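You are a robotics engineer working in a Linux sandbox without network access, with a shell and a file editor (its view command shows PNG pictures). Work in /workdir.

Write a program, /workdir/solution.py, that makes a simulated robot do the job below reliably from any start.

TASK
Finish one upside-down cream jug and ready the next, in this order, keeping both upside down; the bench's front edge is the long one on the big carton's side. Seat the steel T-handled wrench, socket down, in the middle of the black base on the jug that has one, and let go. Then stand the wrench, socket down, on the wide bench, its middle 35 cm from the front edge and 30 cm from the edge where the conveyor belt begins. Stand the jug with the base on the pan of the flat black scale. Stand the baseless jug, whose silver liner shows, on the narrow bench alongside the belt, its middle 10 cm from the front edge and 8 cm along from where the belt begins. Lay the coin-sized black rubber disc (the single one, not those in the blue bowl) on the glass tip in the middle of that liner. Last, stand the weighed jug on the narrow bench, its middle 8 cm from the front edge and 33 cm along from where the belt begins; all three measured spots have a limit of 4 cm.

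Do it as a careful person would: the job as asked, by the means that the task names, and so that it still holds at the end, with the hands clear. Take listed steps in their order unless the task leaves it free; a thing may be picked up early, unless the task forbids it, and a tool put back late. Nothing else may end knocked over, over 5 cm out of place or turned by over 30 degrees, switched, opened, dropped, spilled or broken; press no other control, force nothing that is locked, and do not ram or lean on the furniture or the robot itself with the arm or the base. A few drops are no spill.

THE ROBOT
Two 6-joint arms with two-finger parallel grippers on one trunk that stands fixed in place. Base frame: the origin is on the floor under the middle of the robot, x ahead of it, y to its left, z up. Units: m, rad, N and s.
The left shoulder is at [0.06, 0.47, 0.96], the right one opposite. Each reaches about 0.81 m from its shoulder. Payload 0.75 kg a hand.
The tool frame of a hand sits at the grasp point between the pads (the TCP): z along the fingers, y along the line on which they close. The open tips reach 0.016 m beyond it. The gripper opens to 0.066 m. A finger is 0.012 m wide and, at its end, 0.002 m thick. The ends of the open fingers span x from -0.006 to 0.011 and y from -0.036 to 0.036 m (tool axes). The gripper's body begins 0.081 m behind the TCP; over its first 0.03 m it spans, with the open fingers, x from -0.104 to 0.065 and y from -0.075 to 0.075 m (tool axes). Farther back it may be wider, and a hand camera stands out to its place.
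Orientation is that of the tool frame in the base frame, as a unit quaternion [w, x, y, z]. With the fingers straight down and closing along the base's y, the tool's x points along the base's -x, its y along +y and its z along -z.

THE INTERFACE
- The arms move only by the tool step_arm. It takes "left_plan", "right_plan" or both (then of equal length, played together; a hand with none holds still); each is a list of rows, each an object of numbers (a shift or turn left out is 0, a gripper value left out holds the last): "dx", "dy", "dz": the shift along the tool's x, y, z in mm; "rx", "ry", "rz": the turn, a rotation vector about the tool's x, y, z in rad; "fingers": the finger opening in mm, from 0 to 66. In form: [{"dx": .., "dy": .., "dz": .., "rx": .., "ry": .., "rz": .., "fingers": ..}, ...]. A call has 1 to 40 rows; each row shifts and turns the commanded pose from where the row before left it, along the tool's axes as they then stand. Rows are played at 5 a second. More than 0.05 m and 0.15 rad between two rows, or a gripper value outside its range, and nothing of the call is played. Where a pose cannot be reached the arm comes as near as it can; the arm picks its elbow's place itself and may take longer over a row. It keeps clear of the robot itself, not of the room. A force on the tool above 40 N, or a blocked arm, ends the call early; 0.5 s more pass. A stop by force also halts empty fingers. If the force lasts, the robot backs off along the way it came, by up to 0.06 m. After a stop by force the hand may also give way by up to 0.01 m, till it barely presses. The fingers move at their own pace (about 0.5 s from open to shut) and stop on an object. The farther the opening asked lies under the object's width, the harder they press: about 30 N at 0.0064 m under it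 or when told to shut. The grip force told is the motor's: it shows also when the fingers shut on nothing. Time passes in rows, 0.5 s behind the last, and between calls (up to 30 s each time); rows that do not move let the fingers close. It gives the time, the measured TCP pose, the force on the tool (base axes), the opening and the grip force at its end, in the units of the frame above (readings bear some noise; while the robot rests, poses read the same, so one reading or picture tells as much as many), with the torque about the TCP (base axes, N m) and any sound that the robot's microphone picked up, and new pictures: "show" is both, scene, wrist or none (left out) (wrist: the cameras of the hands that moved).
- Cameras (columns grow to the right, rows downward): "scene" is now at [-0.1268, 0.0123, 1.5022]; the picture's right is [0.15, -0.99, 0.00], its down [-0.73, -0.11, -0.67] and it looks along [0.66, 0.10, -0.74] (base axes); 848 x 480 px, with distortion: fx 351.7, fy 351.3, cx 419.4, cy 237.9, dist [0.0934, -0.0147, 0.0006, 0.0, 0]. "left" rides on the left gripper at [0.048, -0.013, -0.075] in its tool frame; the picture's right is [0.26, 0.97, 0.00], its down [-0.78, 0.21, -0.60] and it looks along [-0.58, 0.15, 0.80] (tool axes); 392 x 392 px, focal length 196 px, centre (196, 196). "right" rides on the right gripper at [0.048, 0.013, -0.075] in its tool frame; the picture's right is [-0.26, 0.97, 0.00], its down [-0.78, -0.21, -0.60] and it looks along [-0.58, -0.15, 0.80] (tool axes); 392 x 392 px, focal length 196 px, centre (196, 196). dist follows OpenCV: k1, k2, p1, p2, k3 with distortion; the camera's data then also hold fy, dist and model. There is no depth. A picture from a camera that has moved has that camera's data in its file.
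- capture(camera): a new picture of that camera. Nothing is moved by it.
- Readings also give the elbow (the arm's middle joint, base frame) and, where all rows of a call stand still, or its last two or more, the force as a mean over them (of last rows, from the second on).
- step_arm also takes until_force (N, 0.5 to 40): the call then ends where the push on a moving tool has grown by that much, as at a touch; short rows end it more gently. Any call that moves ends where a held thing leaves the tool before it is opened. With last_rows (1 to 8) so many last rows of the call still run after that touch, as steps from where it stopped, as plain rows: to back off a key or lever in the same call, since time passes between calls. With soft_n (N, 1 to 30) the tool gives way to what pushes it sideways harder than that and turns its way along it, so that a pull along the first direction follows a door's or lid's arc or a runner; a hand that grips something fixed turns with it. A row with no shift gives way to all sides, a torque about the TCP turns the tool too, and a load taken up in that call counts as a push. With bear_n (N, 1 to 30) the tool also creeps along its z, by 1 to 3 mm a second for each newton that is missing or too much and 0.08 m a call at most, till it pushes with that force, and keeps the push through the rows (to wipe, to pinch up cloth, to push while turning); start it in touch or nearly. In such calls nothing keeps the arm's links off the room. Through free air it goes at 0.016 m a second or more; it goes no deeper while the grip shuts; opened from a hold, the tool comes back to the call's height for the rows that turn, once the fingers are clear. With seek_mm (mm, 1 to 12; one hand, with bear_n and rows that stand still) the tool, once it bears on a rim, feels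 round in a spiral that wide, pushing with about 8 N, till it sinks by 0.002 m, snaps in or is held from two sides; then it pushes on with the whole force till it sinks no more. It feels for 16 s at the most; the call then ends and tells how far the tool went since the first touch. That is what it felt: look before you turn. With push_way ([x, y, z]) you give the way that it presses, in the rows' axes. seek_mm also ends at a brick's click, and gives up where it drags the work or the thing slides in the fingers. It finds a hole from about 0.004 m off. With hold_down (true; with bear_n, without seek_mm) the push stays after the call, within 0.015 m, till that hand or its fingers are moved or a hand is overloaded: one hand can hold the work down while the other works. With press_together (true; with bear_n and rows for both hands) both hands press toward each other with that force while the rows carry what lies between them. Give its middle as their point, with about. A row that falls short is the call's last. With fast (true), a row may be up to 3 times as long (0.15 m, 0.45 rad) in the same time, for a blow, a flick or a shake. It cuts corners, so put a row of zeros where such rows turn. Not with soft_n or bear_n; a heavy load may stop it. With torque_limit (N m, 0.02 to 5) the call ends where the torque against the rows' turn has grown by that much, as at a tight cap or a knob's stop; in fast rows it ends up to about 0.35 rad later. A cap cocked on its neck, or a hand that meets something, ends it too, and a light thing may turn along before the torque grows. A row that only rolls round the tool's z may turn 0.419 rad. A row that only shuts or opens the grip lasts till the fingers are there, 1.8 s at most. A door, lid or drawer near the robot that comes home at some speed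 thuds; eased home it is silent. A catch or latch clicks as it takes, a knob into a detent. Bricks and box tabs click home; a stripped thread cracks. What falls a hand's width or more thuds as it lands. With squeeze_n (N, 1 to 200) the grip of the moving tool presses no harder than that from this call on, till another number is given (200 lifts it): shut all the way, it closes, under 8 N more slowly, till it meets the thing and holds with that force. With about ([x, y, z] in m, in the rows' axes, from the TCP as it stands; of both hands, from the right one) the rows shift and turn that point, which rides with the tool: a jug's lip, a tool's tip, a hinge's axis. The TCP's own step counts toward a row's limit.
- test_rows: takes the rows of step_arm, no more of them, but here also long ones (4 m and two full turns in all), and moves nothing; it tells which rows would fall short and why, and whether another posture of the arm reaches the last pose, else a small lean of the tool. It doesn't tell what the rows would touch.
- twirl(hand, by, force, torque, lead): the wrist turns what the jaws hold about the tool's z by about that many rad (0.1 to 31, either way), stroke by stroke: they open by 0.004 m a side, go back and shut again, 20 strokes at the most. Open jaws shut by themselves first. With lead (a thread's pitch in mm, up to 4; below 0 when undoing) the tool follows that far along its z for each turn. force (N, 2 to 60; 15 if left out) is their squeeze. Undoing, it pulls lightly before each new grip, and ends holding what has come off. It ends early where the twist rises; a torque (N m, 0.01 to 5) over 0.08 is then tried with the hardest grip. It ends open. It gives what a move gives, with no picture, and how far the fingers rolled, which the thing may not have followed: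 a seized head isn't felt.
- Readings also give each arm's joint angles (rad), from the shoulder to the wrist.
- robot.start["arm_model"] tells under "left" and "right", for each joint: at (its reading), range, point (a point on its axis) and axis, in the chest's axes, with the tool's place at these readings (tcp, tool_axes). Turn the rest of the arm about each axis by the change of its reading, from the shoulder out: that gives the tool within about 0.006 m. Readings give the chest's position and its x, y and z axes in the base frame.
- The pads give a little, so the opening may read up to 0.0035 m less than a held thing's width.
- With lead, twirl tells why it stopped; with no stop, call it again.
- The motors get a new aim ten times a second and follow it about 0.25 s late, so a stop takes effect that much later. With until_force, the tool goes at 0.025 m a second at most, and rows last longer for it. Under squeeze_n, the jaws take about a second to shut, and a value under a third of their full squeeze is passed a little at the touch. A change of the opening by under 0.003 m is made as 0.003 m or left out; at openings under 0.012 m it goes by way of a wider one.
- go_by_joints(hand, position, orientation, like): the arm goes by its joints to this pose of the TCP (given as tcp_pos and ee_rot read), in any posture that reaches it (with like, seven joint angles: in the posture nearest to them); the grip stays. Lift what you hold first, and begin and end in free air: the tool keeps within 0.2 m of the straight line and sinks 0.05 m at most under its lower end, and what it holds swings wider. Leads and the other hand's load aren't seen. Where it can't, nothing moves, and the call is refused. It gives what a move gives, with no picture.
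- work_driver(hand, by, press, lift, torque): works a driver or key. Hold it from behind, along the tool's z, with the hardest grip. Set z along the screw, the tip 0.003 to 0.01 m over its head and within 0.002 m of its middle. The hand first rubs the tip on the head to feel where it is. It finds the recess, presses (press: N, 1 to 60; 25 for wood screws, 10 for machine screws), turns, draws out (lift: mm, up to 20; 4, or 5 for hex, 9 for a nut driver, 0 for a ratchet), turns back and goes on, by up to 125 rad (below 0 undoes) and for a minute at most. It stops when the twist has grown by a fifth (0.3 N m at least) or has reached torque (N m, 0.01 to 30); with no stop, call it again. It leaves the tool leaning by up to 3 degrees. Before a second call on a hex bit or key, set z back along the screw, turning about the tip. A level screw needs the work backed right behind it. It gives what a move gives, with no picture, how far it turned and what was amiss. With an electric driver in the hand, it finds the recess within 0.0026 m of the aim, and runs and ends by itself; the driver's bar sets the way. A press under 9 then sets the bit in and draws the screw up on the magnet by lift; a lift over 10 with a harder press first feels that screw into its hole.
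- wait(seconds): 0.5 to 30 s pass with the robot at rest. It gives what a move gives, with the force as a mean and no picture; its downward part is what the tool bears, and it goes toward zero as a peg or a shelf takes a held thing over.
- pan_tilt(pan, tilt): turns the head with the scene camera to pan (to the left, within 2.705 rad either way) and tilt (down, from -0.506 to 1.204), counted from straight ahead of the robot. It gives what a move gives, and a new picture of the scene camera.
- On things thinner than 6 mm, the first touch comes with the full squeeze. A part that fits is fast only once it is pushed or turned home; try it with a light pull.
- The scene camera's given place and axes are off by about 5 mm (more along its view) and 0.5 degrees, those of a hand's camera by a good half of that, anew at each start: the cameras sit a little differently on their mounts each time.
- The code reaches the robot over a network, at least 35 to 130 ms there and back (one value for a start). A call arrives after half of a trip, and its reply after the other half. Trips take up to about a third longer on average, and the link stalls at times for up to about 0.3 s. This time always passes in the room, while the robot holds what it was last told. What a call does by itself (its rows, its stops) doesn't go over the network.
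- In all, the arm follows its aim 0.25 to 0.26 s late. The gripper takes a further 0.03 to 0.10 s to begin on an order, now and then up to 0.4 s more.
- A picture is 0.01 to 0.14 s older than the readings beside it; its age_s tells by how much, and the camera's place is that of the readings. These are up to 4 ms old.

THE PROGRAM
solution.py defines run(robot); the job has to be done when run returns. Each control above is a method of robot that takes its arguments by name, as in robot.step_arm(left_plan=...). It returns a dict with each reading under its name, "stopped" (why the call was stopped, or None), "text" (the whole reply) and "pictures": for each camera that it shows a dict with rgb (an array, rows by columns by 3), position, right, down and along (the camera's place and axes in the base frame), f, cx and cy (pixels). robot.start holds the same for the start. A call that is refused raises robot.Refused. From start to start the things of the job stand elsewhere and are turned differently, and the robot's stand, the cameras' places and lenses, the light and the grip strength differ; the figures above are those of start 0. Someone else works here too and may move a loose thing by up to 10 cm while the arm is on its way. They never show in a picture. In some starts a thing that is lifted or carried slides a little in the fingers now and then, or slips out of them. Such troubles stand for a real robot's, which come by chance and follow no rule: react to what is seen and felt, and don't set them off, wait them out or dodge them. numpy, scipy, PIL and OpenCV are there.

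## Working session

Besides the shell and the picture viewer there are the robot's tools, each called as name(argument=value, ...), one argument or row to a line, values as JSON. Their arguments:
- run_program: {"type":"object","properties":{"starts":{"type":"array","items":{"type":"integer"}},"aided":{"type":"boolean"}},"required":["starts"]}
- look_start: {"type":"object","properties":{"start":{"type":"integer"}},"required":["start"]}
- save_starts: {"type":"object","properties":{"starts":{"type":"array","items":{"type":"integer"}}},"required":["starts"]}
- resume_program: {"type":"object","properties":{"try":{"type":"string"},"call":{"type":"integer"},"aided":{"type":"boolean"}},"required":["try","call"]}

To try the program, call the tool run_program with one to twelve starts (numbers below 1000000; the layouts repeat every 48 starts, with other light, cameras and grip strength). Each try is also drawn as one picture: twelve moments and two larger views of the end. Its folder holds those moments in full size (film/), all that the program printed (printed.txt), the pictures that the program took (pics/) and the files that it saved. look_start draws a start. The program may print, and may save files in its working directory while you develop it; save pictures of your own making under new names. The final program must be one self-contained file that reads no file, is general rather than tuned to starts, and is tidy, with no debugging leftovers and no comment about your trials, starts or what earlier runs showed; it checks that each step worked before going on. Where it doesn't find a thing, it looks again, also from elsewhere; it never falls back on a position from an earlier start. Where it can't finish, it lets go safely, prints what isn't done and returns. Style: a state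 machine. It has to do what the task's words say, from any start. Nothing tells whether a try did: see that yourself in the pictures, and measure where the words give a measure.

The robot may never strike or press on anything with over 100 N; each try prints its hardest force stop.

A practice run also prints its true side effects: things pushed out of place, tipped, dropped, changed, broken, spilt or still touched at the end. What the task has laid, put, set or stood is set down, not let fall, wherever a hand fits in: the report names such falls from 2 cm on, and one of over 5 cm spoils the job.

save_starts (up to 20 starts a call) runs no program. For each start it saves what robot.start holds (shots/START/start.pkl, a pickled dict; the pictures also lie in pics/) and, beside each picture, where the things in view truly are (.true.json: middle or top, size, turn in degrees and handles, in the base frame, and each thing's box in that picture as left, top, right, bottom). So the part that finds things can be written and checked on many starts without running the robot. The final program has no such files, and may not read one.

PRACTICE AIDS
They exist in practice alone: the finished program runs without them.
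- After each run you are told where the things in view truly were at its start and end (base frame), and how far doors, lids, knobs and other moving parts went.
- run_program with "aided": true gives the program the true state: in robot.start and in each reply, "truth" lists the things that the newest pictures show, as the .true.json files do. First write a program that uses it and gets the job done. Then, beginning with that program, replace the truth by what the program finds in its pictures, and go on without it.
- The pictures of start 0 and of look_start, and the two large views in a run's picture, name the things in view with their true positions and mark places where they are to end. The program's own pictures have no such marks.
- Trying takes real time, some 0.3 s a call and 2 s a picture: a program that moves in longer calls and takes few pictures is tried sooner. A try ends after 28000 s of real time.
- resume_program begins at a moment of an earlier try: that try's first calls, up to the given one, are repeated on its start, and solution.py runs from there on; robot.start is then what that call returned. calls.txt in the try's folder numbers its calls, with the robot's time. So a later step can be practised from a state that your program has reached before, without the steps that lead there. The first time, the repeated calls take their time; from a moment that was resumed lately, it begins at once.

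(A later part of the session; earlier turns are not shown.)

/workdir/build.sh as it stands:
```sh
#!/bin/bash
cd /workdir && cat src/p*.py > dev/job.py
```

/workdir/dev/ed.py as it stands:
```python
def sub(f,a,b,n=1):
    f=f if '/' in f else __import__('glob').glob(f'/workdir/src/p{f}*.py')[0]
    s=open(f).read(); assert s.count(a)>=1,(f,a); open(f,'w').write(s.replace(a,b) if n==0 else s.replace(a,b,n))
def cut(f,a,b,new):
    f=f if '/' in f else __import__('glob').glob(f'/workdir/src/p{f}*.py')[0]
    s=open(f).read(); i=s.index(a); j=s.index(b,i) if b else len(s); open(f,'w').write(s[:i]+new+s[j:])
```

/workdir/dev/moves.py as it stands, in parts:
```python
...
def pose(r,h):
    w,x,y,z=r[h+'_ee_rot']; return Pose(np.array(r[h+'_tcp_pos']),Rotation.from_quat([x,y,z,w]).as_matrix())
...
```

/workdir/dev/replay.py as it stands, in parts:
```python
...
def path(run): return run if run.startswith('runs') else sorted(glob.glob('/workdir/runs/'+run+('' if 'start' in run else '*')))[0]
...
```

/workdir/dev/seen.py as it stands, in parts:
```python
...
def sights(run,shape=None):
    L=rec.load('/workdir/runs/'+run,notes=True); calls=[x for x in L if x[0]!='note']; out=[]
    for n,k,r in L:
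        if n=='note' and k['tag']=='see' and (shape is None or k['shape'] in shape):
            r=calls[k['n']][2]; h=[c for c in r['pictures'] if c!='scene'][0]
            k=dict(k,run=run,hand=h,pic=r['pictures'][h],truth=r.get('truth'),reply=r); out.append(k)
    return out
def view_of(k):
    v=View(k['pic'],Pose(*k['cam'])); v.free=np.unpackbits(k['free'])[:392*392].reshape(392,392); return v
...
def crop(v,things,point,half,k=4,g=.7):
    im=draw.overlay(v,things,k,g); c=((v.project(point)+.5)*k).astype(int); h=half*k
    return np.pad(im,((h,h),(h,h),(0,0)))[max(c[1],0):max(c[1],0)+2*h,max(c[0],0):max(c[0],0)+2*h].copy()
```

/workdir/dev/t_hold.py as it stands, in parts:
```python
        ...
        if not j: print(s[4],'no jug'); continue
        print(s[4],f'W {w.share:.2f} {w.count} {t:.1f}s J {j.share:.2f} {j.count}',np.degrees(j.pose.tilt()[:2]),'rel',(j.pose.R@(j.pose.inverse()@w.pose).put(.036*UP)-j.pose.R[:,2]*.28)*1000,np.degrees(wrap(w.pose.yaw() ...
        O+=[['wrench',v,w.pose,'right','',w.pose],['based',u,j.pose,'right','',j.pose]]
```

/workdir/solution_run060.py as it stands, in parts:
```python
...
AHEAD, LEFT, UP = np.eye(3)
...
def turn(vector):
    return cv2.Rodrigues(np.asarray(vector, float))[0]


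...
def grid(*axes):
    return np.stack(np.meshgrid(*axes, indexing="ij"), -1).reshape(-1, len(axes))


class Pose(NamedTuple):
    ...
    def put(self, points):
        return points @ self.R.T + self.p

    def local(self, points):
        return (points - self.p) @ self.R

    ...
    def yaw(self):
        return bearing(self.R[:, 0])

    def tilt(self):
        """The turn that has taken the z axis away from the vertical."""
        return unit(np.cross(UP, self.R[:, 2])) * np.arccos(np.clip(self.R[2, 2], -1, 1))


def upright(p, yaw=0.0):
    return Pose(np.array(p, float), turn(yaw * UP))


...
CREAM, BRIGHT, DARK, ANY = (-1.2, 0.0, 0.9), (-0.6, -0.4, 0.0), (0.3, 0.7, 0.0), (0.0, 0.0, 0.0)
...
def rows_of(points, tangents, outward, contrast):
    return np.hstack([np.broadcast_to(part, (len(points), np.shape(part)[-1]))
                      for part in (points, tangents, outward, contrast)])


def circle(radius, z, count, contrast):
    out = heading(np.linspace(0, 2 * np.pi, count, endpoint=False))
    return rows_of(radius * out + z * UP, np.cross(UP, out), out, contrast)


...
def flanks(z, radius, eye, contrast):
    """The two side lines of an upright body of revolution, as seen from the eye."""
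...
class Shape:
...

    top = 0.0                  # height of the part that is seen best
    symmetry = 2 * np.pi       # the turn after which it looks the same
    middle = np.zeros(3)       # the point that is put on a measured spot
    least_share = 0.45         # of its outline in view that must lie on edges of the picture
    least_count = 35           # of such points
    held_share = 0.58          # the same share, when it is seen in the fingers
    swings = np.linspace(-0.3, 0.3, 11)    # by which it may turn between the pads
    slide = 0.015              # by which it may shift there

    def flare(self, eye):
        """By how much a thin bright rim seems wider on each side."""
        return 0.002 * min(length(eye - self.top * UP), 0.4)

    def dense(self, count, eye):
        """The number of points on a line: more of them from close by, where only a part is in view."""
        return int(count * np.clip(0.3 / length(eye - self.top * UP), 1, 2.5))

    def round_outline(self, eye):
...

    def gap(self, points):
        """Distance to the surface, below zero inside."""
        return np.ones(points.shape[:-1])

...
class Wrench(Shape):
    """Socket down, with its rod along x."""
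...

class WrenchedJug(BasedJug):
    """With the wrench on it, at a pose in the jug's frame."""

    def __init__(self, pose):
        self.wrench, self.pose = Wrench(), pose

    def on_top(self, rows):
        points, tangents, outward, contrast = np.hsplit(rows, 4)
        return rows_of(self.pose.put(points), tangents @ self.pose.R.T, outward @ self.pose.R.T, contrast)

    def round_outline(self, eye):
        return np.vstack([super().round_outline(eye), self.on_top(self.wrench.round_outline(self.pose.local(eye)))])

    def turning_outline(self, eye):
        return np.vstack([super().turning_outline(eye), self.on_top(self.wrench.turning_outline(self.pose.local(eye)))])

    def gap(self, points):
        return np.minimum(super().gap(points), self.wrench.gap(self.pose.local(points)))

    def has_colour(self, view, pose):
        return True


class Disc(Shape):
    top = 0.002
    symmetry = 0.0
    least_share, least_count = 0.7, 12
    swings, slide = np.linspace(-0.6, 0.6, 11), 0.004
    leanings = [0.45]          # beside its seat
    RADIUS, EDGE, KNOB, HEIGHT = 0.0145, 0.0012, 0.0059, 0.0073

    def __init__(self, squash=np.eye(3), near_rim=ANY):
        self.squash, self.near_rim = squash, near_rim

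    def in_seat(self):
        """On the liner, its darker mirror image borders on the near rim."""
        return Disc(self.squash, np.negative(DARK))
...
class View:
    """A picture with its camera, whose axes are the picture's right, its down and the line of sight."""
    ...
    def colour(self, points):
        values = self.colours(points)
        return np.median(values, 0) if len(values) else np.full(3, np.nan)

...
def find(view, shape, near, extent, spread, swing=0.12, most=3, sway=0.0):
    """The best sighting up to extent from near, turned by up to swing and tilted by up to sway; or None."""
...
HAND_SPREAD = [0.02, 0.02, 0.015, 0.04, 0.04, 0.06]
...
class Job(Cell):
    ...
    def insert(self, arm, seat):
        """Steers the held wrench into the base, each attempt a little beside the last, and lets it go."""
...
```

View /workdir/view/a.png

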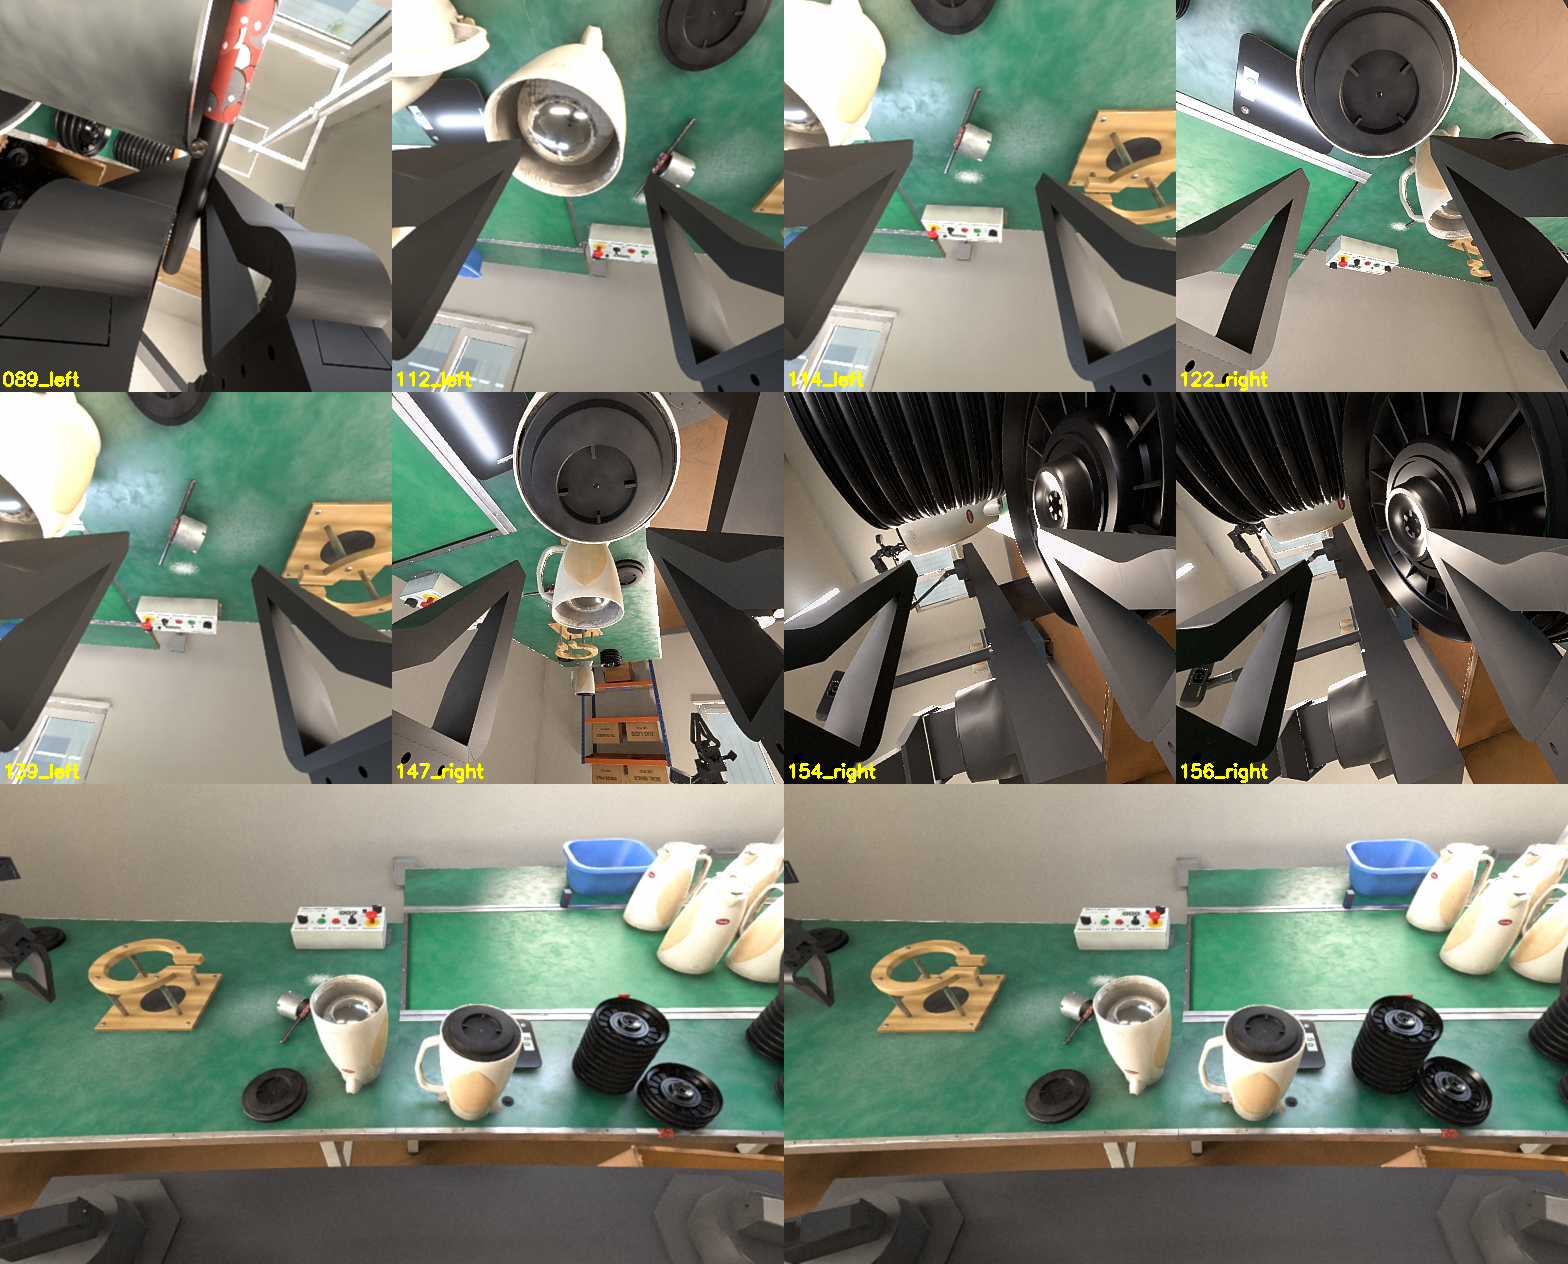

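```bash
cd /workdir; sed -n 1,106p src/p0*.py | sed -n 20,106p; sed -n '/^class Bench/,$p' src/p1*.py; cat dev/seen.py; cat dev/draw.py; cat dev/ed.py; grep -n "Trouble\|^#" runs/054_start168/out.txt | cut -c1-200 | head -12
```

```text
class Trouble(Exception):
    """A step did not work; the state machine looks again and retries."""


class Refusal(Trouble):
    """The robot did not take a call, and nothing has moved."""


class Overload(Trouble):
    """A move was stopped by force."""


class Lost(Trouble):
    """A thing was looked for everywhere, in vain."""


def unit(v):
    return v / np.maximum(np.linalg.norm(v, axis=-1, keepdims=True), 1e-12)


def length(v):
    return np.linalg.norm(v, axis=-1)


def wrap(angle, period=2 * np.pi):
    return (angle + period / 2) % period - period / 2


def turn(vector):
    return cv2.Rodrigues(np.asarray(vector, float))[0]


def turn_of(R):
    return Rotation.from_matrix(R).as_rotvec()


def heading(angle):
    return np.stack([np.cos(angle), np.sin(angle), np.zeros_like(angle, float)], -1)


def bearing(v):
    return np.arctan2(v[1], v[0])


def grid(*axes):
    return np.stack(np.meshgrid(*axes, indexing="ij"), -1).reshape(-1, len(axes))


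class Pose(NamedTuple):
    p: np.ndarray
    R: np.ndarray

    def __matmul__(self, other):
        return Pose(self.p + self.R @ other.p, self.R @ other.R)

    def inverse(self):
        return Pose(-self.R.T @ self.p, self.R.T)

    def put(self, points):
        return points @ self.R.T + self.p

    def local(self, points):
        return (points - self.p) @ self.R

    def shifted(self, by):
        return Pose(self.p + by, self.R)

    def turned(self, by, about):
        R = turn(by)
        return Pose(about + R @ (self.p - about), R @ self.R)

    def yaw(self):
        return bearing(self.R[:, 0])

    def tilt(self):
        """The turn that has taken the z axis away from the vertical."""
        return unit(np.cross(UP, self.R[:, 2])) * np.arccos(np.clip(self.R[2, 2], -1, 1))


def upright(p, yaw=0.0):
    return Pose(np.array(p, float), turn(yaw * UP))


def fingers_down(p, yaw, lean):
    """Fingers down, leaning forward toward the heading yaw and closing across it; the camera is behind."""
    return Pose(np.array(p, float), turn(yaw * UP) @ turn((np.pi - lean) * LEFT))
class Bench(Shape):
    """The origin is where the front edge meets the line at which the belt begins; x points inward."""

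    least_share = 0.4
    WHITE, GREY = (1.0, -0.3, 0.0), (-0.9, 1.0, 0.0)

    def turning_outline(self, eye):
        return np.vstack([segment((0.012, -0.5, 0), (0.012, 0.5, 0), -AHEAD, 50, self.WHITE),
                          segment((0.0, -0.5, 0), (0.0, 0.5, 0), -AHEAD, 25, BRIGHT),
                          segment((0.42, 0.0, 0), (0.9, 0.0, 0), LEFT, 35, self.GREY),
                          segment((0.42, -0.016, 0), (0.9, -0.016, 0), -LEFT, 35, self.GREY),
                          segment((0.346, -0.2, 0), (0.346, -0.01, 0), -AHEAD, 12, BRIGHT),
                          segment((0.391, -0.2, 0), (0.391, -0.025, 0), AHEAD, 12, BRIGHT)])

    def room(self, points):
        """The distance from the wooden jig that is screwed to it."""
        return cylinder_gap(points - [0.44, 0.645, 0.0], 0.15, 0.0, 0.14)


class Fingers(Shape):
    """In the tool's frame. The y of a point on a finger is counted from its pad."""

    EDGES = np.array([[[0.0, -0.2, 18.1], [-20.7, 5.5, -37.5]],
                      [[7.9, 0.8, 17.9], [12.2, 10.4, -3.5]],
                      [[5.8, 0.2, 15.6], [2.2, 0.1, 15.4]]]) / 1000
    BLADE = np.array([[8, -0.5, 16], [0, -0.5, 16], [8, 2.5, 16], [0, 2.5, 16], [15.5, 17, -18], [13, 2, -18],
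                      [-25, 6, -48], [-25, 30, -48], [15, 25, -40], [15, 4, -40]]) / 1000
    KNUCKLE = np.array([[x, y, z] for x, z in ((-22, -50), (-22, -70), (20, -32), (27, -42), (27, -70))
                        for y in (4, 60)]) / 1000

    def __init__(self, opening):
        self.opening = opening

    def both(self, points):
        return [(points + self.opening / 2 * LEFT) * [1, side, 1] for side in (1, -1)]

    def turning_outline(self, eye):
        return np.vstack([segment(*edge, out, count, DARK) for edges, side in zip(self.both(self.EDGES), (1, -1))
                          for edge, out, count in zip(edges, (-side * LEFT, side * LEFT + UP, UP), (30, 16, 6))])

    def hulls(self, eye):
        return self.both(self.BLADE) + self.both(self.KNUCKLE)
import sys,glob; sys.path.insert(0,'/workdir/dev')
from job import *; import rec, draw; from mont import mont
np.set_printoptions(linewidth=200,suppress=True,precision=1)
def sights(run,shape=None):
    L=rec.load('/workdir/runs/'+run,notes=True); calls=[x for x in L if x[0]!='note']; out=[]
    for n,k,r in L:
        if n=='note' and k['tag']=='see' and (shape is None or k['shape'] in shape):
            r=calls[k['n']][2]; h=[c for c in r['pictures'] if c!='scene'][0]
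            k=dict(k,run=run,hand=h,pic=r['pictures'][h],truth=r.get('truth'),reply=r); out.append(k)
    return out
def view_of(k):
    v=View(k['pic'],Pose(*k['cam'])); v.free=np.unpackbits(k['free'])[:392*392].reshape(392,392); return v
def pose_of(k): return Pose(*(k['seen'][0] if k['seen'] else k['near']))
def crop(v,things,point,half,k=4,g=.7):
    im=draw.overlay(v,things,k,g); c=((v.project(point)+.5)*k).astype(int); h=half*k
    return np.pad(im,((h,h),(h,h),(0,0)))[max(c[1],0):max(c[1],0)+2*h,max(c[0],0):max(c[0],0)+2*h].copy()
from job import *
def overlay(view,things,s=2,g=.7,crop=None):
    im=np.uint8(255*(view.rgb[...,::-1]/255.)**g); im=np.where(view.free[...,None]>0,im,(im*.6+[70,0,0]).astype(np.uint8))
    im=cv2.resize(im,None,fx=s,fy=s,interpolation=cv2.INTER_CUBIC)
    for shape,pose in things:
        rows=shape.outline(pose.local(view.pose.p)); px,n=view.lay(rows,pose); off,tr=view.edges(px,n,rows[:,9:],1.5)
        for u,o,t,v in zip(px,off,tr,view.sees(px)):
            if v: cv2.circle(im,tuple(np.int32((u+.5)*s*8-4)),12,(0,200,0) if t>.5 and abs(o)<.9 else (0,0,255),-1,cv2.LINE_AA,3)
    if crop is not None: im=im[int(crop[1]*s):int(crop[3]*s),int(crop[0]*s):int(crop[2]*s)]
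    return np.ascontiguousarray(im)
def sub(f,a,b,n=1):
    f=f if '/' in f else __import__('glob').glob(f'/workdir/src/p{f}*.py')[0]
    s=open(f).read(); assert s.count(a)>=1,(f,a); open(f,'w').write(s.replace(a,b) if n==0 else s.replace(a,b,n))
def cut(f,a,b,new):
    f=f if '/' in f else __import__('glob').glob(f'/workdir/src/p{f}*.py')[0]
    s=open(f).read(); i=s.index(a); j=s.index(b,i) if b else len(s); open(f,'w').write(s[:i]+new+s[j:])
1:#0 prepare t=0.0 socket w [ 338. -288.  756.] y-136 t0 z0.72; based va [333. -98. 841.] y78 t0 z0.72; baseless [356. 131. 841.] y171 t0 z0.72; rubber t [ 330. -210.  724.] y-90 t0 z0.72
10:#10 seat_wrench t=20.3 socket w [ 338. -288.  756.] y-136 t0 z0.72; based va [333. -98. 841.] y78 t0 z0.72; baseless [356. 131. 841.] y171 t0 z0.72; rubber t [ 330. -210.  724.] y-90 t0 z0.72
42:#44 seat_wrench t=94.4 socket w [ 329. -121. 1000.] y-147 t0 z0.964; based va [333. -98. 841.] y78 t0 z0.72; baseless [356. 131. 841.] y171 t0 z0.72; rubber t [ 330. -210.  724.] y-90 t0 z0.72
46:#45 stand_wrench t=95.2 socket w [ 329. -121. 1000.] y-147 t0 z0.964; based va [333. -98. 841.] y78 t0 z0.72; baseless [356. 131. 841.] y171 t0 z0.72; rubber t [ 330. -210.  724.] y-90 t0 z0.72
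59:Trouble while standing the wrench on the wide bench: the left arm was stopped: stopped in row 40 (left hand): the held thing left the tool; the commanded pose is now the measured one.
60:#61 let_go t=137.5 
62:#64 stand_wrench t=142.6 socket w [701. 373. 755.] y-47 t90 z0.718; based va [333. -98. 841.] y78 t0 z0.72; baseless [356. 131. 841.] y171 t0 z0.72; rubber t [ 330. -210.  724.] y-90 t0 z0.72
84:Trouble while standing the wrench on the wide bench: the wrench is not to be found.
85:#81 let_go t=184.6 
86:#81 stand_wrench t=184.6 socket w [701. 373. 755.] y-47 t90 z0.718; based va [333. -98. 841.] y78 t0 z0.72; baseless [356. 131. 841.] y171 t0 z0.72; rubber t [ 330. -210.  724.] y-90 t0 z0.72
112:Trouble while standing the wrench on the wide bench: the wrench is not to be found.
113:#100 let_go t=241.8 
```

```bash
cd /workdir; grep -l "socket w \[[^]]*\] y[-0-9]* t\(7\|8\|9\|1[0-9]\)[0-9]" runs/*/out.txt | tr '\n' ' '; echo; for f in $(grep -l "socket w \[[^]]*\] y[-0-9]* t\(7\|8\|9\|1[0-9]\)[0-9]" runs/*/out.txt); do echo $f $(grep -o "socket w \[[^]]*\] y[-0-9]* t\(7\|8\|9\|1[0-9]\)[0-9][.0-9]* z[.0-9]*" $f | tail -1); done
```

```text
runs/024_start2/out.txt runs/026_start12/out.txt runs/026_start2/out.txt runs/026_start6/out.txt runs/040_start55/out.txt runs/054_start168/out.txt 
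runs/024_start2/out.txt socket w [576. -29. 755.] y20 t164 z0.71
runs/026_start12/out.txt socket w [454. -52. 755.] y138 t90 z0.694
runs/026_start2/out.txt socket w [ 540. -177. 773.] y-167 t90 z0.71
runs/026_start6/out.txt socket w [685. 4. 758.] y24 t157 z0.707
runs/040_start55/out.txt socket w [685. 381. 755.] y93 t90 z0.692
runs/054_start168/out.txt socket w [701. 373. 755.] y-47 t90 z0.718
```

```bash
cd /workdir; cp -r src src_run060; PYTHONPATH=dev python3 - <<'E'
from ed import *
sub('1','''    slide = 0.015              # by which it may shift there
''','''    slide = 0.015              # by which it may shift there
    wobble = 0.04              # by which it may seem to lean where it stands
''')
sub('1','''    swings, slide = np.linspace(-0.6, 0.6, 11), 0.004
''','''    swings, slide, wobble = np.linspace(-0.6, 0.6, 11), 0.004, 0.07
''')
cut('1','class WrenchedJug(BasedJug):','    def gap(self, points):\n        return np.minimum(super().gap(points), self.wrench','''class ToppledWrench(Shape):
    """On its side, with its rod along x and its socket's mouth toward y. It may have rolled a little."""

    top, wobble = Wrench.OUTER, 0.15
    least_share, least_count = 0.5, 50
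    LYING = Pose(np.array([0.0, 0.036, Wrench.OUTER]), turn(np.pi / 2 * AHEAD))

    def __init__(self):
        self.wrench = Wrench()

    def turning_outline(self, eye):
        eye, z = self.LYING.local(eye), np.linspace(0.004, 0.056, 14)
        ends = [circle(Wrench.OUTER, height, 36, ANY) for height in (0.0, Wrench.RIM_HEIGHT)]
        sides = flanks(z, np.full(len(z), Wrench.OUTER), eye, ANY)
        return placed(np.vstack([*ends, sides, self.wrench.turning_outline(eye)]), self.LYING)

    def gap(self, points):
        return self.wrench.gap(self.LYING.local(points))

    def skin(self):
        return self.LYING.put(self.wrench.skin())

    def has_colour(self, view, pose):
        """Its back is steel, neither black nor green, with the green bench round it."""
        own = view.colour(pose.put(grid([-0.01, 0.0, 0.01], [-0.01, 0.005, 0.02], [2 * self.top])))
        around = view.colour(pose.put(circle(0.09, 0.0, 24, ANY)[:, :3]))
        return own[1] - own[0] < around[1] - around[0] - 0.15 and own[0] > around[0]


class WrenchedJug(BasedJug):
    """With the wrench on it, at a pose in the jug's frame."""

    def __init__(self, pose):
        self.wrench, self.pose = Wrench(), pose

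    def round_outline(self, eye):
        on_top = placed(self.wrench.round_outline(self.pose.local(eye)), self.pose)
        return np.vstack([super().round_outline(eye), on_top])

    def turning_outline(self, eye):
        on_top = placed(self.wrench.turning_outline(self.pose.local(eye)), self.pose)
        return np.vstack([super().turning_outline(eye), on_top])

''')
sub('1','''def circle(radius, z''','''def placed(rows, pose):
    points, tangents, outward, contrast = np.hsplit(rows, 4)
    return rows_of(pose.put(points), tangents @ pose.R.T, outward @ pose.R.T, contrast)


def circle(radius, z''')
E
./build.sh; cat > /tmp/tw.py <<'E'
import sys; sys.path.insert(0,'/workdir/dev')
from seen import *
import json,time,job
def load(d,n):
    c=json.load(open(f'/workdir/runs/{d}/pics/{n}.json')); c['rgb']=cv2.imread(f'/workdir/runs/{d}/pics/{n}.png')[...,::-1].copy(); return View(c)
V=[(load('060_start201',n),np.array([.64,.35,.72]),n) for n in ('112_left','114_left','139_left')]
for run in ('054_start168','040_start55'):
    K=[k for k in sights(run,['Wrench']) if k['hand']=='left' and k['how']=='find' and k['cam'][0][2]>1.1 and k['cam'][0][1]>.1 and k['near'][0][2]<.8]
    V+=[(view_of(k),np.array([.62,.35,.72]),run[-3:]+str(k['n'])) for k in K[:3]]
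ims=[]; sh=ToppledWrench()
for v,near,n in V:
    t=time.time(); s=find(v,sh,upright(near),(.12,.12,0),[.02,.02,.015,.15,.15,.06],np.pi,5); t=time.time()-t
    u=find(v,Wrench(),upright(near),(.12,.12,0),HAND_SPREAD,np.pi,5)
    print(n,s and (s.pose.p*1000,round(np.degrees(s.pose.yaw())),np.degrees(s.pose.tilt()),round(s.share,2),s.count),'upright',u and (round(u.share,2),u.count),f'{t:.1f}s')
    p=s.pose if s else upright(near)
    im=crop(v,[(sh,p)],p.put(.035*UP),55,3); ims.append(im)
ims+=[np.zeros_like(ims[0])]*(10-len(ims))
cv2.imwrite('view/a.png',np.vstack([np.hstack(ims[:5]),np.hstack(ims[5:10])]))
E
./py /tmp/tw.py
```

```text
112_left (array([707. , 356.7, 724.8]), -26, array([10.5, -9. ,  0. ]), np.float64(0.67), 97) upright None 4.1s
114_left (array([665.3, 353.2, 728.8]), -28, array([ 5.2, -5.9,  0. ]), np.float64(0.94), 146) upright None 4.8s
139_left (array([666.3, 352.8, 727.1]), -28, array([ 5.1, -5.7,  0. ]), np.float64(0.95), 148) upright None 4.8s
16879 None upright (np.float64(0.68), 48) 4.2s
16881 (array([725.9, 366.5, 729.7]), 132, array([ 3.7, -5.4,  0. ]), np.float64(0.83), 114) upright None 4.8s
16898 None upright (np.float64(0.62), 45) 3.7s
t55112 (array([708.7, 399.8, 705.3]), 87, array([ 7.3, -4.5,  0. ]), np.float64(0.6), 73) upright None 4.0s
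t55114 (array([695. , 393.4, 714.6]), 89, array([ 7.9, -2.3,  0. ]), np.float64(0.72), 96) upright (np.float64(0.46), 82) 4.8s
t55262 (array([699.1, 395.2, 716.1]), 86, array([ 6.9, -1.8,  0. ]), np.float64(0.61), 78) upright (np.float64(0.45), 80) 4.1s
```

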